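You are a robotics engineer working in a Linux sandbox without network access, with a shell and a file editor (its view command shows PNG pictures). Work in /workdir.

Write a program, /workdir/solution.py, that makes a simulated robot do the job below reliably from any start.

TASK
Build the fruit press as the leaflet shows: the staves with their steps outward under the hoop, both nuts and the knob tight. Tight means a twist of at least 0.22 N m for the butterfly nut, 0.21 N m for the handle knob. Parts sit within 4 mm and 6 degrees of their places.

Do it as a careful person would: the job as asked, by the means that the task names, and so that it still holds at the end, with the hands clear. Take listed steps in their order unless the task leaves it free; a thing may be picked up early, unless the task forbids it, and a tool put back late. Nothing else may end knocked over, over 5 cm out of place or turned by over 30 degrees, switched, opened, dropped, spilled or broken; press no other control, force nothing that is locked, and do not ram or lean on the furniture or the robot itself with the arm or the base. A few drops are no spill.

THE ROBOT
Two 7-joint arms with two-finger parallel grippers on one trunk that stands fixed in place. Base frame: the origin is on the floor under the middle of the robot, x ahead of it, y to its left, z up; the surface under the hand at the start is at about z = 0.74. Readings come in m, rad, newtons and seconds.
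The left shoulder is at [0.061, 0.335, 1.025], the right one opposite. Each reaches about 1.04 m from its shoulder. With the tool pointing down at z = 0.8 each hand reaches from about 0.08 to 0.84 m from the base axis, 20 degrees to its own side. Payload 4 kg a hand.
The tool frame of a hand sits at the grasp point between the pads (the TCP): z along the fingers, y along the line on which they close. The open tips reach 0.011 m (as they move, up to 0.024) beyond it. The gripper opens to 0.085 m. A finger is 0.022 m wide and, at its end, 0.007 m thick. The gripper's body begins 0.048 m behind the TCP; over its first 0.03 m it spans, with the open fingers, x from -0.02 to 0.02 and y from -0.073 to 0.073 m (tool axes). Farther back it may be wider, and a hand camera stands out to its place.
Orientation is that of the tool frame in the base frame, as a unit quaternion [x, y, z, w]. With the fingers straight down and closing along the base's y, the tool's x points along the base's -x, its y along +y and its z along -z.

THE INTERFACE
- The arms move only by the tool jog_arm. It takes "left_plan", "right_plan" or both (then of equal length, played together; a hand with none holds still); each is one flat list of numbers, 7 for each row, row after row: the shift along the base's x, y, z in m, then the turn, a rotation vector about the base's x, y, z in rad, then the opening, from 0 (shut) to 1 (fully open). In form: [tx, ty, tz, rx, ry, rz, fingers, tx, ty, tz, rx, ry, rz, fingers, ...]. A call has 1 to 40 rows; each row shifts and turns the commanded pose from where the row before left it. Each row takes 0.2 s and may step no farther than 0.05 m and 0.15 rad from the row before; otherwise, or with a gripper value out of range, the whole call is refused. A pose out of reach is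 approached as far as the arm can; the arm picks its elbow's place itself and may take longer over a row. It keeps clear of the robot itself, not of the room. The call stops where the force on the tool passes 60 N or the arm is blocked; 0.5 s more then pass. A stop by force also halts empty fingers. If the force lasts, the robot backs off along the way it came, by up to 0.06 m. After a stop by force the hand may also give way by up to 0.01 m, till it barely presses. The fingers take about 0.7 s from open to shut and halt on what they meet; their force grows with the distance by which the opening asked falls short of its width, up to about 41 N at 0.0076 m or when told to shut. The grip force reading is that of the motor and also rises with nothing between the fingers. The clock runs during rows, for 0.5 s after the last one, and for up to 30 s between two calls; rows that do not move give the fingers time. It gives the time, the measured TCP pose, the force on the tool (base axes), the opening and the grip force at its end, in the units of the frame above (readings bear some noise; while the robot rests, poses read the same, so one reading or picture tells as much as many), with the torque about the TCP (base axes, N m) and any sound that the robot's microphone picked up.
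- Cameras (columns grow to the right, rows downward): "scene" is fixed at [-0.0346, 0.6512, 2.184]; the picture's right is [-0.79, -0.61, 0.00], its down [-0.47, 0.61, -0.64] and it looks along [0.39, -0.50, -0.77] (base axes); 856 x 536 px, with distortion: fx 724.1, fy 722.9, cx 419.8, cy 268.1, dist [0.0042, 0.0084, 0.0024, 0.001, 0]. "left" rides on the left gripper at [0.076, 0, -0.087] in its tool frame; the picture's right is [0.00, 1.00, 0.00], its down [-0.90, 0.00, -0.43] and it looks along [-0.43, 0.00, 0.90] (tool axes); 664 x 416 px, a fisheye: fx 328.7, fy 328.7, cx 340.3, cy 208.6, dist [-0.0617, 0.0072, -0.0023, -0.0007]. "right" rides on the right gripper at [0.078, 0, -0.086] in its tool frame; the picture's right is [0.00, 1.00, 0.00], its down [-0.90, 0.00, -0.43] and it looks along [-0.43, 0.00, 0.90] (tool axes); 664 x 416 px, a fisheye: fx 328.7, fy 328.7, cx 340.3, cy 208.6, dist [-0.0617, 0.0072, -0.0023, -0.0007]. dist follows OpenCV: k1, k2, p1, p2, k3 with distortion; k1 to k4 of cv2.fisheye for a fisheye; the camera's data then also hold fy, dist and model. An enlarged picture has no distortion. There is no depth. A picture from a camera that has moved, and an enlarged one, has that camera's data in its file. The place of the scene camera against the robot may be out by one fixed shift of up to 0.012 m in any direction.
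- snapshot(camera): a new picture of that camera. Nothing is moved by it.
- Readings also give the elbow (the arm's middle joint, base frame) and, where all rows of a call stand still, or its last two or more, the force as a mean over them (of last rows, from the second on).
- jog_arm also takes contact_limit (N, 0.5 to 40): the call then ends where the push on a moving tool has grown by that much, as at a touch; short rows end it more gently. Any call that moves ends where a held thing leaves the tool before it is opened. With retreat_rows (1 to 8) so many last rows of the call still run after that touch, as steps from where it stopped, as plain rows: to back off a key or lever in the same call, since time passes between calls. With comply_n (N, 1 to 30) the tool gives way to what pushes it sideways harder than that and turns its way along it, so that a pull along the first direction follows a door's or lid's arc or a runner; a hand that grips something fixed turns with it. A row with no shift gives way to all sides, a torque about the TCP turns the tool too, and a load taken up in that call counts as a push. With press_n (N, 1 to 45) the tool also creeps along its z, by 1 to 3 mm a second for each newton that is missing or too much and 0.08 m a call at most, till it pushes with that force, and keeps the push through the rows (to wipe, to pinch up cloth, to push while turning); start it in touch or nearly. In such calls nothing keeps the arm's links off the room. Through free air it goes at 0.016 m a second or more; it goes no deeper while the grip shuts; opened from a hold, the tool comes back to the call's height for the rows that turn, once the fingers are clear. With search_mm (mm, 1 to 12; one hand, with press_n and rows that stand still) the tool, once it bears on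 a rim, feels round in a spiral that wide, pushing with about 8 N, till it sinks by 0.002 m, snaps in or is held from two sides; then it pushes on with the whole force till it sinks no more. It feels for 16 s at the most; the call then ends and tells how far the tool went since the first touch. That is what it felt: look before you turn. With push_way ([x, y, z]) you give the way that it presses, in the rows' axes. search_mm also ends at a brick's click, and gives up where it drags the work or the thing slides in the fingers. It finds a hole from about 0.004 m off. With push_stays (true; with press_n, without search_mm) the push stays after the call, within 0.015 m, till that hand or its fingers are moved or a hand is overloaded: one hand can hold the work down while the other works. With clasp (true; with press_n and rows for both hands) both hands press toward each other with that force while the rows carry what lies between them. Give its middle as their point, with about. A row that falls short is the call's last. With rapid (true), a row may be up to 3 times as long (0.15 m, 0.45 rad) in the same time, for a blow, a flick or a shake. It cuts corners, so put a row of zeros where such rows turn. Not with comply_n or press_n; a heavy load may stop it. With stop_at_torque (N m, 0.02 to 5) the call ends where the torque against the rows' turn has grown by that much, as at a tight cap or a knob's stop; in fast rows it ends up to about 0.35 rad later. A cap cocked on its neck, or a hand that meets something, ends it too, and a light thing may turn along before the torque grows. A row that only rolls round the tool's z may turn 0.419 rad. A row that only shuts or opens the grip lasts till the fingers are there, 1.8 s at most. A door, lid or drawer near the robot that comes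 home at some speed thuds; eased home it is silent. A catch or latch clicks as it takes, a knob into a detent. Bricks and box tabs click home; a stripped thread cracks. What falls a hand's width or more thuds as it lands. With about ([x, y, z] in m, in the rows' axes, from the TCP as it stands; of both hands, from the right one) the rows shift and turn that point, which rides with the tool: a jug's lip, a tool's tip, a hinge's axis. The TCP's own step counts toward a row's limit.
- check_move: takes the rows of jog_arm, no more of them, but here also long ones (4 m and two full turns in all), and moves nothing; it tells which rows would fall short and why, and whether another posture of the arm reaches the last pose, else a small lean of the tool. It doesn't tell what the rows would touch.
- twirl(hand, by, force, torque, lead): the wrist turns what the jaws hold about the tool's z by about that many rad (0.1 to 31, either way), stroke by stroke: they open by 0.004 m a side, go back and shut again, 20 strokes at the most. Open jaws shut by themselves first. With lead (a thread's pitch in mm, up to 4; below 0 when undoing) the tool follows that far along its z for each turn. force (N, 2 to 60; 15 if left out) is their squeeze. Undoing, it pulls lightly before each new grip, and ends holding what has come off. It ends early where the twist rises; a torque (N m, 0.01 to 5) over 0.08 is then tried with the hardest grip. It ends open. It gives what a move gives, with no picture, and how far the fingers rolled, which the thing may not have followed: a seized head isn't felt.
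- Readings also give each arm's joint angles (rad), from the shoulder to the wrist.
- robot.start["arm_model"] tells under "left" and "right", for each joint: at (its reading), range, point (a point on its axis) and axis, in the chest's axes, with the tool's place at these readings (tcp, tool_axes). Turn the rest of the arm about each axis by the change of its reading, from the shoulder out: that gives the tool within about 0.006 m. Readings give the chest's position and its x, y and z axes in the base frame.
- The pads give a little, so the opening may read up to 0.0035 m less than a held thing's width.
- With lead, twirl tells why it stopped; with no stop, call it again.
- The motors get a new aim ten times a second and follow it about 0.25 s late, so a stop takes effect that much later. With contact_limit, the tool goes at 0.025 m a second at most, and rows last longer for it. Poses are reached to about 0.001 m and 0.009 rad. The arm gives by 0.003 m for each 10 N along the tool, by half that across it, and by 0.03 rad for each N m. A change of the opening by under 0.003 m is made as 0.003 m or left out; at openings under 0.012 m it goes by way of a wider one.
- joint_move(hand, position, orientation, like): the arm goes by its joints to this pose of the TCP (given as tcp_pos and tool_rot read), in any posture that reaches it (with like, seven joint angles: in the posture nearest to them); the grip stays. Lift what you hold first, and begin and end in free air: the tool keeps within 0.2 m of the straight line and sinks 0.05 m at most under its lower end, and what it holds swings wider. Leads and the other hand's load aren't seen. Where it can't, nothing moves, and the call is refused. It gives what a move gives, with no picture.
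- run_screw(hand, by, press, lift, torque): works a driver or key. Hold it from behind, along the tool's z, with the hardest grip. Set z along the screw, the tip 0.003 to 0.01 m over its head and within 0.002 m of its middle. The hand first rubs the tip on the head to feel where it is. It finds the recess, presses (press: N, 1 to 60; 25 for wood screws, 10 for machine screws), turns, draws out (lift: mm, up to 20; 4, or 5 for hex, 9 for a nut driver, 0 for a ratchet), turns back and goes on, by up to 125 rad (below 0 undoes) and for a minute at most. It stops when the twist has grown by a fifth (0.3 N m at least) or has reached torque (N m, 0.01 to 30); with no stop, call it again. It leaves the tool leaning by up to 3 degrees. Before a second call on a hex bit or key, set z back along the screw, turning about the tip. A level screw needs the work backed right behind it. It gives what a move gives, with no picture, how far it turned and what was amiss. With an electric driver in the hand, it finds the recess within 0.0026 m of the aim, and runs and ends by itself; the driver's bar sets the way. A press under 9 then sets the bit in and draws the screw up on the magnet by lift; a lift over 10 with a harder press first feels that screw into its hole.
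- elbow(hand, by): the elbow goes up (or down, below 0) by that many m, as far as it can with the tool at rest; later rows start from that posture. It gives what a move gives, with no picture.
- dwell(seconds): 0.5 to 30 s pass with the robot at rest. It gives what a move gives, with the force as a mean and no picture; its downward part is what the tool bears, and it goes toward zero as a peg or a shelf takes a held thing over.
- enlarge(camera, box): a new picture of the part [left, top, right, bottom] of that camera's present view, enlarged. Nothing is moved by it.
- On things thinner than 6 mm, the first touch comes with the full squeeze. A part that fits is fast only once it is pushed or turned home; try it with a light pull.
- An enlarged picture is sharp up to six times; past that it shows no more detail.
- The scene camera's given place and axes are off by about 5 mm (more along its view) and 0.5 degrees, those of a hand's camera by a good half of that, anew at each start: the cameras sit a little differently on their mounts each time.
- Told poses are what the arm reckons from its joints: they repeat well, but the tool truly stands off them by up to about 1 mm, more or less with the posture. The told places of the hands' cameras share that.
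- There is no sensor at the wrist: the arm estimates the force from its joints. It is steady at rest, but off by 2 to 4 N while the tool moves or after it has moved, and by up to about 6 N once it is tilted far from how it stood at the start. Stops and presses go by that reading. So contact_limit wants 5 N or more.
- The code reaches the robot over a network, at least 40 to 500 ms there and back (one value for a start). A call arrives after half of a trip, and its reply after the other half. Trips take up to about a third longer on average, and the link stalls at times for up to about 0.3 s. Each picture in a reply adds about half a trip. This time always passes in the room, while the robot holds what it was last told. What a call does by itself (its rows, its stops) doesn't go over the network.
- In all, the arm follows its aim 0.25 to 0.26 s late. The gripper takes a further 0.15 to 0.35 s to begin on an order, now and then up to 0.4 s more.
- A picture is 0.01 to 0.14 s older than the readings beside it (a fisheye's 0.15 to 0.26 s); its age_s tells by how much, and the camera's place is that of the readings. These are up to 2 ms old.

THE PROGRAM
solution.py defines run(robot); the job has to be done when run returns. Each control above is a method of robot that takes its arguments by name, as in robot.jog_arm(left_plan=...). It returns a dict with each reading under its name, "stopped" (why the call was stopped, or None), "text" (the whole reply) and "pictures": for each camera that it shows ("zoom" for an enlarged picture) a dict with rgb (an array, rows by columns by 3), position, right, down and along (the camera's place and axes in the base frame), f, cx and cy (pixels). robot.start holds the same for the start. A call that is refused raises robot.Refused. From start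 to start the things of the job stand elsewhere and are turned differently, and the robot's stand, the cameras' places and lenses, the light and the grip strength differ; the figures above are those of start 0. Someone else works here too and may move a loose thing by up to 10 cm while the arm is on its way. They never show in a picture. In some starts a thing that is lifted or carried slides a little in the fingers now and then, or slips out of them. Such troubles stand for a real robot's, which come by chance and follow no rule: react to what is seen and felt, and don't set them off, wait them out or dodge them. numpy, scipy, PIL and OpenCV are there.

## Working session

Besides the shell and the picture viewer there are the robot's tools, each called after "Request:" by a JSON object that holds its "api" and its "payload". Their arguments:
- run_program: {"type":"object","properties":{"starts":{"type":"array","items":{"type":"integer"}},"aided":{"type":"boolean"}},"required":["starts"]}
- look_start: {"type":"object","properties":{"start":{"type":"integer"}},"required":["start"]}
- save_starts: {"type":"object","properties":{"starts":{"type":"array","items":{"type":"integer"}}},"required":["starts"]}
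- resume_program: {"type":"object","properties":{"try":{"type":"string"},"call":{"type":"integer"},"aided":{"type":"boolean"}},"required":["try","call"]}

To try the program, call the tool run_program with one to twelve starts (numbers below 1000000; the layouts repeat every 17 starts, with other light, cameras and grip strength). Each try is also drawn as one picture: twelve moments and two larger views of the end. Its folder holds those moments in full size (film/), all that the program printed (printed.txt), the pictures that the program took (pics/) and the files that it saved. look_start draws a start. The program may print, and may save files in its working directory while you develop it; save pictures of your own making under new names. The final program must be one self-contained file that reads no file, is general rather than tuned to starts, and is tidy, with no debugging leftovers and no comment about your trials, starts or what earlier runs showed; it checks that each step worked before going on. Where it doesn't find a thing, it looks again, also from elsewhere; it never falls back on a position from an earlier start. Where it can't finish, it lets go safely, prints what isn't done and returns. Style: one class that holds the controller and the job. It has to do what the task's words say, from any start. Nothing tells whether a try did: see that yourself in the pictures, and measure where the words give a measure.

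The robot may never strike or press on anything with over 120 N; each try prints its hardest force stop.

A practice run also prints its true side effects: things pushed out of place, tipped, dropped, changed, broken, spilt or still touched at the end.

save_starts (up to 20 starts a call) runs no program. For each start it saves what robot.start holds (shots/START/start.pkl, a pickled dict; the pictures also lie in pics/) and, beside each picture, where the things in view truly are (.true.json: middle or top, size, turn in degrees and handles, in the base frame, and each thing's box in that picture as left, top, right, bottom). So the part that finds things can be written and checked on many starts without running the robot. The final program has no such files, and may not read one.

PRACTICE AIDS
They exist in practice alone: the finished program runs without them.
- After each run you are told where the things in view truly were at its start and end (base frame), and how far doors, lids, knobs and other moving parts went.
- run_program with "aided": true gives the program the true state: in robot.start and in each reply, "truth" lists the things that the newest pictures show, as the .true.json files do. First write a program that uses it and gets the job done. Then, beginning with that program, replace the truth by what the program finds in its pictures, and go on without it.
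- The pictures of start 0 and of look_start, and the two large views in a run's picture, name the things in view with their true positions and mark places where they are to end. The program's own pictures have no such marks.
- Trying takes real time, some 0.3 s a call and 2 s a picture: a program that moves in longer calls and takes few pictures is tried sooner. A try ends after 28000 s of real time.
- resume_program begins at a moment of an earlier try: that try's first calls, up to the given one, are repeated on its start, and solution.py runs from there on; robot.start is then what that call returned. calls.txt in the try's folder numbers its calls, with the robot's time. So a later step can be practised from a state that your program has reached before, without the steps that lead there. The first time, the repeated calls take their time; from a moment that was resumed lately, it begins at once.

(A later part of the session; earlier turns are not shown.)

Request:
{"api": "run_program", "payload": {"starts": [52,56,63,64,65,66,67,68,69,70,71,72]}}

```text
start 52: the program ran to its end; ended at 1499 s after 478 calls; force stops 0; side effects: none; picture: runs/040_start52/film.png
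truly, at the start (base frame, m): press basin middle [0.677, -0.136, 0.829], turned -8.0 degrees; stave middle [0.614, 0.176, 0.796], turned 94.0 degrees; stave middle [0.617, 0.14, 0.796], turned 94.0 degrees; stave middle [0.619, 0.105, 0.796], turned 94.0 degrees; stave middle [0.621, 0.069, 0.796], turned 94.0 degrees; stave middle [0.624, 0.033, 0.796], turned 94.0 degrees; stave middle [0.713, 0.171, 0.796], turned 113.0 degrees; stave middle [0.727, 0.138, 0.796], turned 113.0 degrees; stave middle [0.741, 0.104, 0.796], turned 113.0 degrees; stave middle [0.755, 0.071, 0.796], turned 113.0 degrees; stave middle [0.769, 0.038, 0.796], turned 113.0 degrees; hoop middle [0.484, 0.174, 0.748], turned -150.0 degrees; press beam middle [0.718, -0.392, 0.796], turned 89.0 degrees; press handle middle [0.502, -0.171, 0.746], turned 82.0 degrees; butterfly nut middle [0.425, -0.342, 0.75], turned 77.0 degrees; butterfly nut middle [0.534, -0.443, 0.75], turned -80.0 degrees
truly, at the end (base frame, m): press basin middle [0.531, -0.084, 0.829], turned -2.0 degrees; stave middle [0.497, -0.113, 0.8], turned 142.0 degrees; stave middle [0.478, -0.085, 0.8], turned 106.0 degrees; stave middle [0.529, -0.124, 0.8], turned 178.0 degrees; stave middle [0.562, -0.114, 0.8], turned -146.0 degrees; stave middle [0.583, -0.087, 0.8], turned -109.0 degrees; stave middle [0.479, -0.05, 0.8], turned 70.0 degrees; hoop middle [0.531, -0.07, 0.837], turned 178.0 degrees; press beam middle [0.531, -0.068, 0.896], turned 179.0 degrees; press handle middle [0.531, -0.068, 0.935], turned -2.0 degrees; butterfly nut middle [0.433, -0.066, 0.912], turned 90.0 degrees; butterfly nut middle [0.629, -0.071, 0.912], turned -89.0 degrees; handle knob middle [0.531, -0.068, 0.951], turned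 132.0 degrees
The press is built.

start 56: the program ran to its end; ended at 1527 s after 598 calls; force stops 0; side effects: none; picture: runs/040_start56/film.png
truly, at the start (base frame, m): press basin middle [0.514, 0.08, 0.829], turned 177.0 degrees; stave middle [0.576, 0.418, 0.796], turned 93.0 degrees; stave middle [0.577, 0.382, 0.796], turned 93.0 degrees; stave middle [0.579, 0.346, 0.796], turned 93.0 degrees; stave middle [0.581, 0.31, 0.796], turned 93.0 degrees; stave middle [0.582, 0.274, 0.796], turned 93.0 degrees; stave middle [0.693, 0.357, 0.796], turned 83.0 degrees; stave middle [0.689, 0.321, 0.796], turned 83.0 degrees; stave middle [0.685, 0.285, 0.796], turned 83.0 degrees; stave middle [0.68, 0.25, 0.796], turned 83.0 degrees; stave middle [0.676, 0.214, 0.796], turned 83.0 degrees; hoop middle [0.424, 0.345, 0.748], turned -43.0 degrees; press beam middle [0.695, -0.204, 0.796], turned -80.0 degrees; press handle middle [0.515, -0.225, 0.746], turned 93.0 degrees; butterfly nut middle [0.41, -0.323, 0.75], turned 52.0 degrees; butterfly nut middle [0.458, -0.134, 0.75], turned 122.0 degrees
truly, at the end (base frame, m): press basin middle [0.514, 0.08, 0.829], turned 177.0 degrees; stave middle [0.461, 0.084, 0.8], turned 69.0 degrees; stave middle [0.459, 0.05, 0.8], turned 105.0 degrees; stave middle [0.566, 0.078, 0.8], turned -75.0 degrees; stave middle [0.548, 0.107, 0.8], turned -39.0 degrees; stave middle [0.565, 0.044, 0.8], turned -111.0 degrees; stave middle [0.478, 0.021, 0.8], turned 141.0 degrees; stave middle [0.51, 0.009, 0.8], turned 177.0 degrees; stave middle [0.543, 0.017, 0.8], turned -148.0 degrees; stave middle [0.483, 0.111, 0.8], turned 33.0 degrees; stave middle [0.516, 0.12, 0.8], turned -3.0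 degrees; hoop middle [0.514, 0.064, 0.837], turned -3.0 degrees; press beam middle [0.513, 0.065, 0.896], turned 177.0 degrees; press handle middle [0.513, 0.065, 0.935], turned -4.0 degrees; butterfly nut middle [0.415, 0.07, 0.912], turned 104.0 degrees; butterfly nut middle [0.611, 0.058, 0.912], turned 28.0 degrees
Setback: the left hand fell short.
Setback: the nut 2 is not where it was.
Setback: the handle left the fingers.
The press is built.

start 63: the program ran to its end; ended at 1505 s after 467 calls; force stops 0; side effects: none; picture: runs/040_start63/film.png
truly, at the start (base frame, m): press basin middle [0.629, 0.022, 0.829], turned 3.0 degrees; stave middle [0.584, 0.376, 0.796], turned 84.0 degrees; stave middle [0.58, 0.34, 0.796], turned 84.0 degrees; stave middle [0.577, 0.305, 0.796], turned 84.0 degrees; stave middle [0.573, 0.269, 0.796], turned 84.0 degrees; stave middle [0.569, 0.233, 0.796], turned 84.0 degrees; stave middle [0.649, 0.419, 0.796], turned 92.0 degrees; stave middle [0.651, 0.383, 0.796], turned 92.0 degrees; stave middle [0.652, 0.347, 0.796], turned 92.0 degrees; stave middle [0.653, 0.311, 0.796], turned 92.0 degrees; stave middle [0.654, 0.275, 0.796], turned 92.0 degrees; hoop middle [0.422, 0.339, 0.748], turned 134.0 degrees; press beam middle [0.648, -0.247, 0.796], turned -94.0 degrees; press handle middle [0.513, -0.333, 0.746], turned 104.0 degrees; butterfly nut middle [0.405, 0.119, 0.75], turned 96.0 degrees; butterfly nut middle [0.477, -0.138, 0.75], turned -90.0 degrees
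truly, at the end (base frame, m): press basin middle [0.549, -0.024, 0.829], turned -2.0 degrees; stave middle [0.497, 0.01, 0.8], turned 70.0 degrees; stave middle [0.515, -0.052, 0.8], turned 142.0 degrees; stave middle [0.601, -0.028, 0.8], turned -110.0 degrees; stave middle [0.518, 0.037, 0.8], turned 34.0 degrees; stave middle [0.551, 0.047, 0.8], turned -2.0 degrees; stave middle [0.496, -0.024, 0.8], turned 106.0 degrees; stave middle [0.547, -0.064, 0.8], turned 178.0 degrees; stave middle [0.581, -0.055, 0.8], turned -146.0 degrees; stave middle [0.603, 0.006, 0.8], turned -74.0 degrees; stave middle [0.583, 0.035, 0.8], turned -38.0 degrees; hoop middle [0.55, -0.008, 0.837], turned 178.0 degrees; press beam middle [0.55, -0.009, 0.896], turned 178.0 degrees; press handle middle [0.551, -0.009, 0.935], turned 178.0 degrees; butterfly nut middle [0.452, -0.006, 0.912], turned 13.0 degrees; butterfly nut middle [0.647, -0.012, 0.912], turned -100.0 degrees
The press is built.

start 64: the program ran to its end; ended at 1404 s after 554 calls; force stops 0; side effects: none; picture: runs/040_start64/film.png
truly, at the start (base frame, m): press basin middle [0.656, 0.001, 0.829], turned 8.0 degrees; stave middle [0.69, 0.355, 0.796], turned 73.0 degrees; stave middle [0.68, 0.321, 0.796], turned 73.0 degrees; stave middle [0.669, 0.286, 0.796], turned 73.0 degrees; stave middle [0.659, 0.252, 0.796], turned 73.0 degrees; stave middle [0.649, 0.217, 0.796], turned 73.0 degrees; stave middle [0.753, 0.318, 0.796], turned 88.0 degrees; stave middle [0.752, 0.282, 0.796], turned 88.0 degrees; stave middle [0.75, 0.246, 0.796], turned 88.0 degrees; stave middle [0.748, 0.21, 0.796], turned 88.0 degrees; stave middle [0.747, 0.174, 0.796], turned 88.0 degrees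; hoop middle [0.524, 0.303, 0.748], turned -160.0 degrees; press beam middle [0.779, -0.317, 0.796], turned 104.0 degrees; press handle middle [0.477, -0.103, 0.746], turned -113.0 degrees; butterfly nut middle [0.485, 0.034, 0.75], turned 124.0 degrees; butterfly nut middle [0.664, -0.193, 0.75], turned 22.0 degrees
truly, at the end (base frame, m): press basin middle [0.556, -0.047, 0.829], turned 1.0 degrees; stave middle [0.502, -0.015, 0.8], turned 73.0 degrees; stave middle [0.522, 0.013, 0.8], turned 37.0 degrees; stave middle [0.608, -0.013, 0.8], turned -71.0 degrees; stave middle [0.554, 0.024, 0.8], turned 1.0 degrees; stave middle [0.587, 0.014, 0.8], turned -35.0 degrees; stave middle [0.609, -0.047, 0.8], turned -107.0 degrees; stave middle [0.589, -0.075, 0.8], turned -143.0 degrees; stave middle [0.556, -0.087, 0.8], turned -179.0 degrees; stave middle [0.503, -0.05, 0.8], turned 110.0 degrees; stave middle [0.524, -0.077, 0.8], turned 145.0 degrees; hoop middle [0.556, -0.031, 0.837], turned -179.0 degrees; press beam middle [0.555, -0.031, 0.896], turned 2.0 degrees; press handle middle [0.555, -0.03, 0.935], turned -179.0 degrees; butterfly nut middle [0.653, -0.029, 0.912], turned 94.0 degrees; butterfly nut middle [0.457, -0.034, 0.912], turned 94.0 degrees
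Setback: not found: rack 2, stave 6, stave 7, stave 8, stave 9, stave 10.
Setback: no stave was found.
The press is built.

start 65: the program ran to its end; ended at 1531 s after 534 calls; force stops 0; side effects: none; picture: runs/040_start65/film.png
truly, at the start (base frame, m): press basin middle [0.446, -0.074, 0.829], turned 128.0 degrees; stave middle [0.516, 0.259, 0.796], turned 68.0 degrees; stave middle [0.502, 0.225, 0.796], turned 68.0 degrees; stave middle [0.488, 0.192, 0.796], turned 68.0 degrees; stave middle [0.475, 0.159, 0.796], turned 68.0 degrees; stave middle [0.461, 0.125, 0.796], turned 68.0 degrees; stave middle [0.595, 0.284, 0.796], turned 90.0 degrees; stave middle [0.595, 0.248, 0.796], turned 90.0 degrees; stave middle [0.595, 0.212, 0.796], turned 90.0 degrees; stave middle [0.595, 0.176, 0.796], turned 90.0 degrees; stave middle [0.594, 0.14, 0.796], turned 90.0 degrees; hoop middle [0.714, 0.006, 0.748], turned -169.0 degrees; press beam middle [0.717, -0.305, 0.796], turned 98.0 degrees; press handle middle [0.541, -0.369, 0.746], turned -65.0 degrees; butterfly nut middle [0.394, -0.311, 0.75], turned 158.0 degrees; butterfly nut middle [0.635, -0.149, 0.75], turned -12.0 degrees
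truly, at the end (base frame, m): press basin middle [0.446, -0.074, 0.829], turned 128.0 degrees; stave middle [0.391, -0.117, 0.8], turned 128.0 degrees; stave middle [0.379, -0.085, 0.8], turned 92.0 degrees; stave middle [0.388, -0.052, 0.8], turned 56.0 degrees; stave middle [0.419, -0.137, 0.8], turned 164.0 degrees; stave middle [0.453, -0.135, 0.8], turned -160.0 degrees; stave middle [0.415, -0.031, 0.8], turned 20.0 degrees; stave middle [0.48, -0.115, 0.8], turned -124.0 degrees; stave middle [0.49, -0.082, 0.8], turned -88.0 degrees; stave middle [0.45, -0.03, 0.8], turned -16.0 degrees; stave middle [0.478, -0.05, 0.8], turned -52.0 degrees; hoop middle [0.434, -0.084, 0.837], turned -52.0 degrees; press beam middle [0.435, -0.084, 0.896], turned 128.0 degrees; press handle middle [0.435, -0.083, 0.935], turned -52.0 degrees; butterfly nut middle [0.494, -0.161, 0.912], turned 85.0 degrees; butterfly nut middle [0.374, -0.006, 0.912], turned -67.0 degrees
Setback: the stave 4 left the fingers.
Setback: the stave 4 had to be slid clear.
The press is built.

start 66: the program ran to its end; ended at 1455 s after 462 calls; force stops 0; side effects: none; picture: runs/040_start66/film.png
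truly, at the start (base frame, m): press basin middle [0.6, -0.011, 0.829], turned -119.0 degrees; stave middle [0.629, 0.318, 0.796], turned 87.0 degrees; stave middle [0.627, 0.282, 0.796], turned 87.0 degrees; stave middle [0.625, 0.246, 0.796], turned 87.0 degrees; stave middle [0.623, 0.21, 0.796], turned 87.0 degrees; stave middle [0.62, 0.174, 0.796], turned 87.0 degrees; stave middle [0.705, 0.353, 0.796], turned 95.0 degrees; stave middle [0.708, 0.317, 0.796], turned 95.0 degrees; stave middle [0.711, 0.281, 0.796], turned 95.0 degrees; stave middle [0.714, 0.245, 0.796], turned 95.0 degrees; stave middle [0.717, 0.21, 0.796], turned 95.0 degrees; hoop middle [0.481, 0.271, 0.748], turned -50.0 degrees; press beam middle [0.685, -0.283, 0.796], turned 7.0 degrees; press handle middle [0.416, -0.29, 0.746], turned 90.0 degrees; butterfly nut middle [0.473, -0.418, 0.75], turned -84.0 degrees; butterfly nut middle [0.417, 0.094, 0.75], turned 120.0 degrees
truly, at the end (base frame, m): press basin middle [0.534, -0.023, 0.829], turned -124.0 degrees; stave middle [0.566, -0.083, 0.8], turned -160.0 degrees; stave middle [0.593, -0.062, 0.8], turned -124.0 degrees; stave middle [0.503, -0.066, 0.8], turned 129.0 degrees; stave middle [0.491, -0.034, 0.8], turned 92.0 degrees; stave middle [0.527, 0.021, 0.8], turned 21.0 degrees; stave middle [0.602, -0.029, 0.8], turned -87.0 degrees; stave middle [0.532, -0.085, 0.8], turned 165.0 degrees; stave middle [0.501, -0.001, 0.8], turned 56.0 degrees; stave middle [0.561, 0.022, 0.8], turned -15.0 degrees; stave middle [0.59, 0.003, 0.8], turned -51.0 degrees; hoop middle [0.547, -0.032, 0.837], turned -124.0 degrees; press beam middle [0.546, -0.031, 0.896], turned 56.0 degrees; press handle middle [0.547, -0.031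, 0.935], turned 56.0 degrees; butterfly nut middle [0.493, -0.113, 0.912], turned 88.0 degrees; handle knob middle [0.546, -0.031, 0.951], turned 73.0 degrees
The press is built.

start 67: the program ran to its end; ended at 1390 s after 512 calls; force stops 0; side effects: none; picture: runs/040_start67/film.png
truly, at the start (base frame, m): press basin middle [0.455, -0.052, 0.829], turned 83.0 degrees; stave middle [0.584, 0.294, 0.796], turned 89.0 degrees; stave middle [0.584, 0.258, 0.796], turned 89.0 degrees; stave middle [0.583, 0.222, 0.796], turned 89.0 degrees; stave middle [0.583, 0.186, 0.796], turned 89.0 degrees; stave middle [0.582, 0.15, 0.796], turned 89.0 degrees; stave middle [0.669, 0.253, 0.796], turned 87.0 degrees; stave middle [0.667, 0.217, 0.796], turned 87.0 degrees; stave middle [0.665, 0.181, 0.796], turned 87.0 degrees; stave middle [0.663, 0.145, 0.796], turned 87.0 degrees; stave middle [0.661, 0.109, 0.796], turned 87.0 degrees; hoop middle [0.437, 0.2, 0.748], turned 114.0 degrees; press beam middle [0.729, -0.364, 0.796], turned -160.0 degrees; press handle middle [0.518, -0.326, 0.746], turned -94.0 degrees; butterfly nut middle [0.702, -0.045, 0.75], turned 137.0 degrees; butterfly nut middle [0.46, -0.246, 0.75], turned 104.0 degrees
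truly, at the end (base frame, m): press basin middle [0.455, -0.053, 0.829], turned 82.0 degrees; stave middle [0.391, -0.077, 0.8], turned 118.0 degrees; stave middle [0.385, -0.043, 0.8], turned 82.0 degrees; stave middle [0.494, -0.058, 0.8], turned -98.0 degrees; stave middle [0.464, -0.001, 0.8], turned -26.0 degrees; stave middle [0.43, 0.004, 0.8], turned 10.0 degrees; stave middle [0.415, -0.101, 0.8], turned 154.0 degrees; stave middle [0.45, -0.105, 0.8], turned -169.0 degrees; stave middle [0.48, -0.088, 0.8], turned -134.0 degrees; stave middle [0.488, -0.024, 0.8], turned -62.0 degrees; stave middle [0.4, -0.012, 0.8], turned 46.0 degrees; hoop middle [0.439, -0.05, 0.837], turned 82.0 degrees; press beam middle [0.439, -0.05, 0.896], turned 82.0 degrees; press handle middle [0.439, -0.05, 0.935], turned -98.0 degrees; butterfly nut middle [0.427, -0.148, 0.912], turned 79.0 degrees; butterfly nut middle [0.452, 0.047, 0.912], turned 113.0 degrees
Setback: the beam sits askew in the fingers.
The press is built.

start 68: the program ran to its end; ended at 1520 s after 515 calls; force stops 0; side effects: none; picture: runs/040_start68/film.png
truly, at the start (base frame, m): press basin middle [0.688, -0.178, 0.829], turned 15.0 degrees; stave middle [0.64, 0.198, 0.796], turned 92.0 degrees; stave middle [0.641, 0.162, 0.796], turned 92.0 degrees; stave middle [0.643, 0.126, 0.796], turned 92.0 degrees; stave middle [0.644, 0.09, 0.796], turned 92.0 degrees; stave middle [0.645, 0.054, 0.796], turned 92.0 degrees; stave middle [0.759, 0.131, 0.796], turned 68.0 degrees; stave middle [0.746, 0.097, 0.796], turned 68.0 degrees; stave middle [0.732, 0.064, 0.796], turned 68.0 degrees; stave middle [0.719, 0.031, 0.796], turned 68.0 degrees; stave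 middle [0.705, -0.003, 0.796], turned 68.0 degrees; hoop middle [0.491, 0.076, 0.748], turned 110.0 degrees; press beam middle [0.738, -0.487, 0.796], turned 110.0 degrees; press handle middle [0.547, -0.416, 0.746], turned 138.0 degrees; butterfly nut middle [0.503, -0.245, 0.75], turned -18.0 degrees; butterfly nut middle [0.604, -0.573, 0.75], turned -132.0 degrees
truly, at the end (base frame, m): press basin middle [0.518, -0.106, 0.829], turned 19.0 degrees; stave middle [0.457, -0.093, 0.8], turned 91.0 degrees; stave middle [0.469, -0.126, 0.8], turned 127.0 degrees; stave middle [0.497, -0.145, 0.8], turned 163.0 degrees; stave middle [0.531, -0.144, 0.8], turned -161.0 degrees; stave middle [0.568, -0.091, 0.8], turned -89.0 degrees; stave middle [0.558, -0.123, 0.8], turned -125.0 degrees; stave middle [0.529, -0.039, 0.8], turned -17.0 degrees; stave middle [0.557, -0.058, 0.8], turned -53.0 degrees; stave middle [0.495, -0.04, 0.8], turned 19.0 degrees; stave middle [0.467, -0.06, 0.8], turned 55.0 degrees; hoop middle [0.513, -0.092, 0.837], turned 19.0 degrees; press beam middle [0.513, -0.092, 0.896], turned 20.0 degrees; press handle middle [0.513, -0.092, 0.935], turned -161.0 degrees; butterfly nut middle [0.42, -0.124, 0.912], turned 95.0 degrees; butterfly nut middle [0.605, -0.059, 0.912], turned -83.0 degrees
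Setback: the hoop is not where it was.
The press is built.

start 69: the program ran to its end; ended at 1391 s after 493 calls; force stops 0; side effects: none; picture: runs/040_start69/film.png
truly, at the start (base frame, m): press basin middle [0.677, -0.136, 0.829], turned -8.0 degrees; stave middle [0.614, 0.176, 0.796], turned 94.0 degrees; stave middle [0.617, 0.14, 0.796], turned 94.0 degrees; stave middle [0.619, 0.105, 0.796], turned 94.0 degrees; stave middle [0.621, 0.069, 0.796], turned 94.0 degrees; stave middle [0.624, 0.033, 0.796], turned 94.0 degrees; stave middle [0.713, 0.171, 0.796], turned 113.0 degrees; stave middle [0.727, 0.138, 0.796], turned 113.0 degrees; stave middle [0.741, 0.104, 0.796], turned 113.0 degrees; stave middle [0.755, 0.071, 0.796], turned 113.0 degrees; stave middle [0.769, 0.038, 0.796], turned 113.0 degrees; hoop middle [0.484, 0.174, 0.748], turned -150.0 degrees; press beam middle [0.718, -0.392, 0.796], turned 89.0 degrees; press handle middle [0.502, -0.171, 0.746], turned 82.0 degrees; butterfly nut middle [0.425, -0.342, 0.75], turned 77.0 degrees; butterfly nut middle [0.534, -0.443, 0.75], turned -80.0 degrees
truly, at the end (base frame, m): press basin middle [0.543, -0.077, 0.829], turned -1.0 degrees; stave middle [0.509, -0.106, 0.8], turned 142.0 degrees; stave middle [0.49, -0.078, 0.8], turned 107.0 degrees; stave middle [0.542, -0.117, 0.8], turned 179.0 degrees; stave middle [0.575, -0.108, 0.8], turned -145.0 degrees; stave middle [0.595, -0.08, 0.8], turned -109.0 degrees; stave middle [0.596, -0.046, 0.8], turned -73.0 degrees; stave middle [0.577, -0.018, 0.8], turned -37.0 degrees; stave middle [0.491, -0.043, 0.8], turned 71.0 degrees; hoop middle [0.543, -0.062, 0.837], turned 179.0 degrees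; press beam middle [0.543, -0.062, 0.896], turned 179.0 degrees; press handle middle [0.543, -0.062, 0.935], turned -2.0 degrees; butterfly nut middle [0.445, -0.06, 0.912], turned 81.0 degrees; butterfly nut middle [0.641, -0.064, 0.912], turned -92.0 degrees; handle knob middle [0.543, -0.062, 0.951], turned 130.0 degrees
The press is built.

start 70: the program ran to its end; ended at 1334 s after 469 calls; force stops 0; side effects: none; picture: runs/040_start70/film.png
truly, at the start (base frame, m): press basin middle [0.61, -0.085, 0.829], turned 161.0 degrees; stave middle [0.642, 0.247, 0.796], turned 83.0 degrees; stave middle [0.638, 0.211, 0.796], turned 83.0 degrees; stave middle [0.634, 0.175, 0.796], turned 83.0 degrees; stave middle [0.629, 0.14, 0.796], turned 83.0 degrees; stave middle [0.625, 0.104, 0.796], turned 83.0 degrees; stave middle [0.726, 0.242, 0.796], turned 93.0 degrees; stave middle [0.728, 0.206, 0.796], turned 93.0 degrees; stave middle [0.73, 0.17, 0.796], turned 93.0 degrees; stave middle [0.732, 0.134, 0.796], turned 93.0 degrees; stave middle [0.734, 0.098, 0.796], turned 93.0 degrees; hoop middle [0.496, 0.15, 0.748], turned -93.0 degrees; press beam middle [0.717, -0.399, 0.796], turned -101.0 degrees; press handle middle [0.55, -0.433, 0.746], turned 140.0 degrees; butterfly nut middle [0.435, -0.468, 0.75], turned -147.0 degrees; butterfly nut middle [0.43, -0.113, 0.75], turned 34.0 degrees
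truly, at the end (base frame, m): press basin middle [0.559, -0.031, 0.829], turned 166.0 degrees; stave middle [0.508, -0.016, 0.8], turned 58.0 degrees; stave middle [0.535, 0.006, 0.8], turned 22.0 degrees; stave middle [0.61, -0.042, 0.8], turned -86.0 degrees; stave middle [0.598, -0.011, 0.8], turned -51.0 degrees; stave middle [0.569, 0.008, 0.8], turned -15.0 degrees; stave middle [0.575, -0.097, 0.8], turned -159.0 degrees; stave middle [0.5, -0.049, 0.8], turned 93.0 degrees; stave middle [0.541, -0.1, 0.8], turned 165.0 degrees; stave middle [0.512, -0.081, 0.8], turned 130.0 degrees; hoop middle [0.556, -0.046, 0.837], turned 166.0 degrees; press beam middle [0.555, -0.046, 0.896], turned 165.0 degrees; press handle middle [0.555, -0.045, 0.935], turned 165.0 degrees; butterfly nut middle [0.65, -0.07, 0.912], turned -90.0 degrees; butterfly nut middle [0.46, -0.021, 0.912], turned 16.0 degrees; handle knob middle [0.555, -0.046, 0.951], turned -177.0 degrees
The press is built.

start 71: the program ran to its end; ended at 1420 s after 488 calls; force stops 0; side effects: none; picture: runs/040_start71/film.png
truly, at the start (base frame, m): press basin middle [0.633, -0.13, 0.829], turned 101.0 degrees; stave middle [0.581, 0.186, 0.796], turned 88.0 degrees; stave middle [0.58, 0.15, 0.796], turned 88.0 degrees; stave middle [0.579, 0.114, 0.796], turned 88.0 degrees; stave middle [0.577, 0.078, 0.796], turned 88.0 degrees; stave middle [0.576, 0.042, 0.796], turned 88.0 degrees; stave middle [0.648, 0.209, 0.796], turned 122.0 degrees; stave middle [0.667, 0.179, 0.796], turned 122.0 degrees; stave middle [0.686, 0.149, 0.796], turned 122.0 degrees; stave middle [0.705, 0.118, 0.796], turned 122.0 degrees; stave middle [0.725, 0.088, 0.796],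 turned 122.0 degrees; hoop middle [0.444, 0.144, 0.748], turned -90.0 degrees; press beam middle [0.603, -0.445, 0.796], turned 102.0 degrees; press handle middle [0.438, -0.482, 0.746], turned 22.0 degrees; butterfly nut middle [0.434, -0.402, 0.75], turned -76.0 degrees; butterfly nut middle [0.373, -0.085, 0.75], turned -63.0 degrees
truly, at the end (base frame, m): press basin middle [0.51, -0.099, 0.829], turned 103.0 degrees; stave middle [0.489, -0.158, 0.8], turned 175.0 degrees; stave middle [0.444, -0.081, 0.8], turned 66.0 degrees; stave middle [0.466, -0.055, 0.8], turned 31.0 degrees; stave middle [0.549, -0.091, 0.8], turned -77.0 degrees; stave middle [0.5, -0.047, 0.8], turned -6.0 degrees; stave middle [0.523, -0.151, 0.8], turned -149.0 degrees; stave middle [0.545, -0.125, 0.8], turned -114.0 degrees; stave middle [0.531, -0.061, 0.8], turned -41.0 degrees; stave middle [0.44, -0.115, 0.8], turned 103.0 degrees; stave middle [0.458, -0.144, 0.8], turned 139.0 degrees; hoop middle [0.495, -0.102, 0.837], turned -77.0 degrees; press beam middle [0.495, -0.103, 0.896], turned -77.0 degrees; press handle middle [0.495, -0.103, 0.935], turned 103.0 degrees; butterfly nut middle [0.516, -0.198, 0.912], turned -107.0 degrees; butterfly nut middle [0.473, -0.007, 0.912], turned 105.0 degrees
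The press is built.

start 72: the program ran to its end; ended at 1488 s after 507 calls; force stops 0; side effects: none; picture: runs/040_start72/film.png
truly, at the start (base frame, m): press basin middle [0.611, 0.045, 0.829], turned -1.0 degrees; stave middle [0.561, 0.411, 0.796], turned 90.0 degrees; stave middle [0.562, 0.375, 0.796], turned 90.0 degrees; stave middle [0.562, 0.339, 0.796], turned 90.0 degrees; stave middle [0.562, 0.303, 0.796], turned 90.0 degrees; stave middle [0.562, 0.267, 0.796], turned 90.0 degrees; stave middle [0.655, 0.353, 0.796], turned 128.0 degrees; stave middle [0.678, 0.325, 0.796], turned 128.0 degrees; stave middle [0.7, 0.297, 0.796], turned 128.0 degrees; stave middle [0.722, 0.269, 0.796], turned 128.0 degrees; stave middle [0.745, 0.24, 0.796], turned 128.0 degrees; hoop middle [0.443, 0.286, 0.748], turned -20.0 degrees; press beam middle [0.621, -0.237, 0.796], turned -80.0 degrees; press handle middle [0.827, -0.183, 0.746], turned 125.0 degrees; butterfly nut middle [0.478, -0.401, 0.75], turned 39.0 degrees; butterfly nut middle [0.477, -0.099, 0.75], turned -151.0 degrees
truly, at the end (base frame, m): press basin middle [0.501, 0.044, 0.829], turned -9.0 degrees; stave middle [0.464, 0.02, 0.8], turned 135.0 degrees; stave middle [0.495, 0.005, 0.8], turned 171.0 degrees; stave middle [0.448, 0.051, 0.8], turned 100.0 degrees; stave middle [0.528, 0.01, 0.8], turned -153.0 degrees; stave middle [0.553, 0.034, 0.8], turned -117.0 degrees; stave middle [0.478, 0.109, 0.8], turned 27.0 degrees; stave middle [0.558, 0.068, 0.8], turned -81.0 degrees; stave middle [0.542, 0.099, 0.8], turned -45.0 degrees; stave middle [0.512, 0.114, 0.8], turned -9.0 degrees; stave middle [0.454, 0.085, 0.8], turned 64.0 degrees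; hoop middle [0.504, 0.061, 0.837], turned -9.0 degrees; press beam middle [0.503, 0.06, 0.896], turned 171.0 degrees; press handle middle [0.503, 0.06, 0.935], turned 171.0 degrees; butterfly nut middle [0.6, 0.044, 0.912], turned -140.0 degrees; handle knob middle [0.503, 0.06, 0.951], turned 129.0 degrees
Setback: the stave 6 left the fingers.
The press is built.
```

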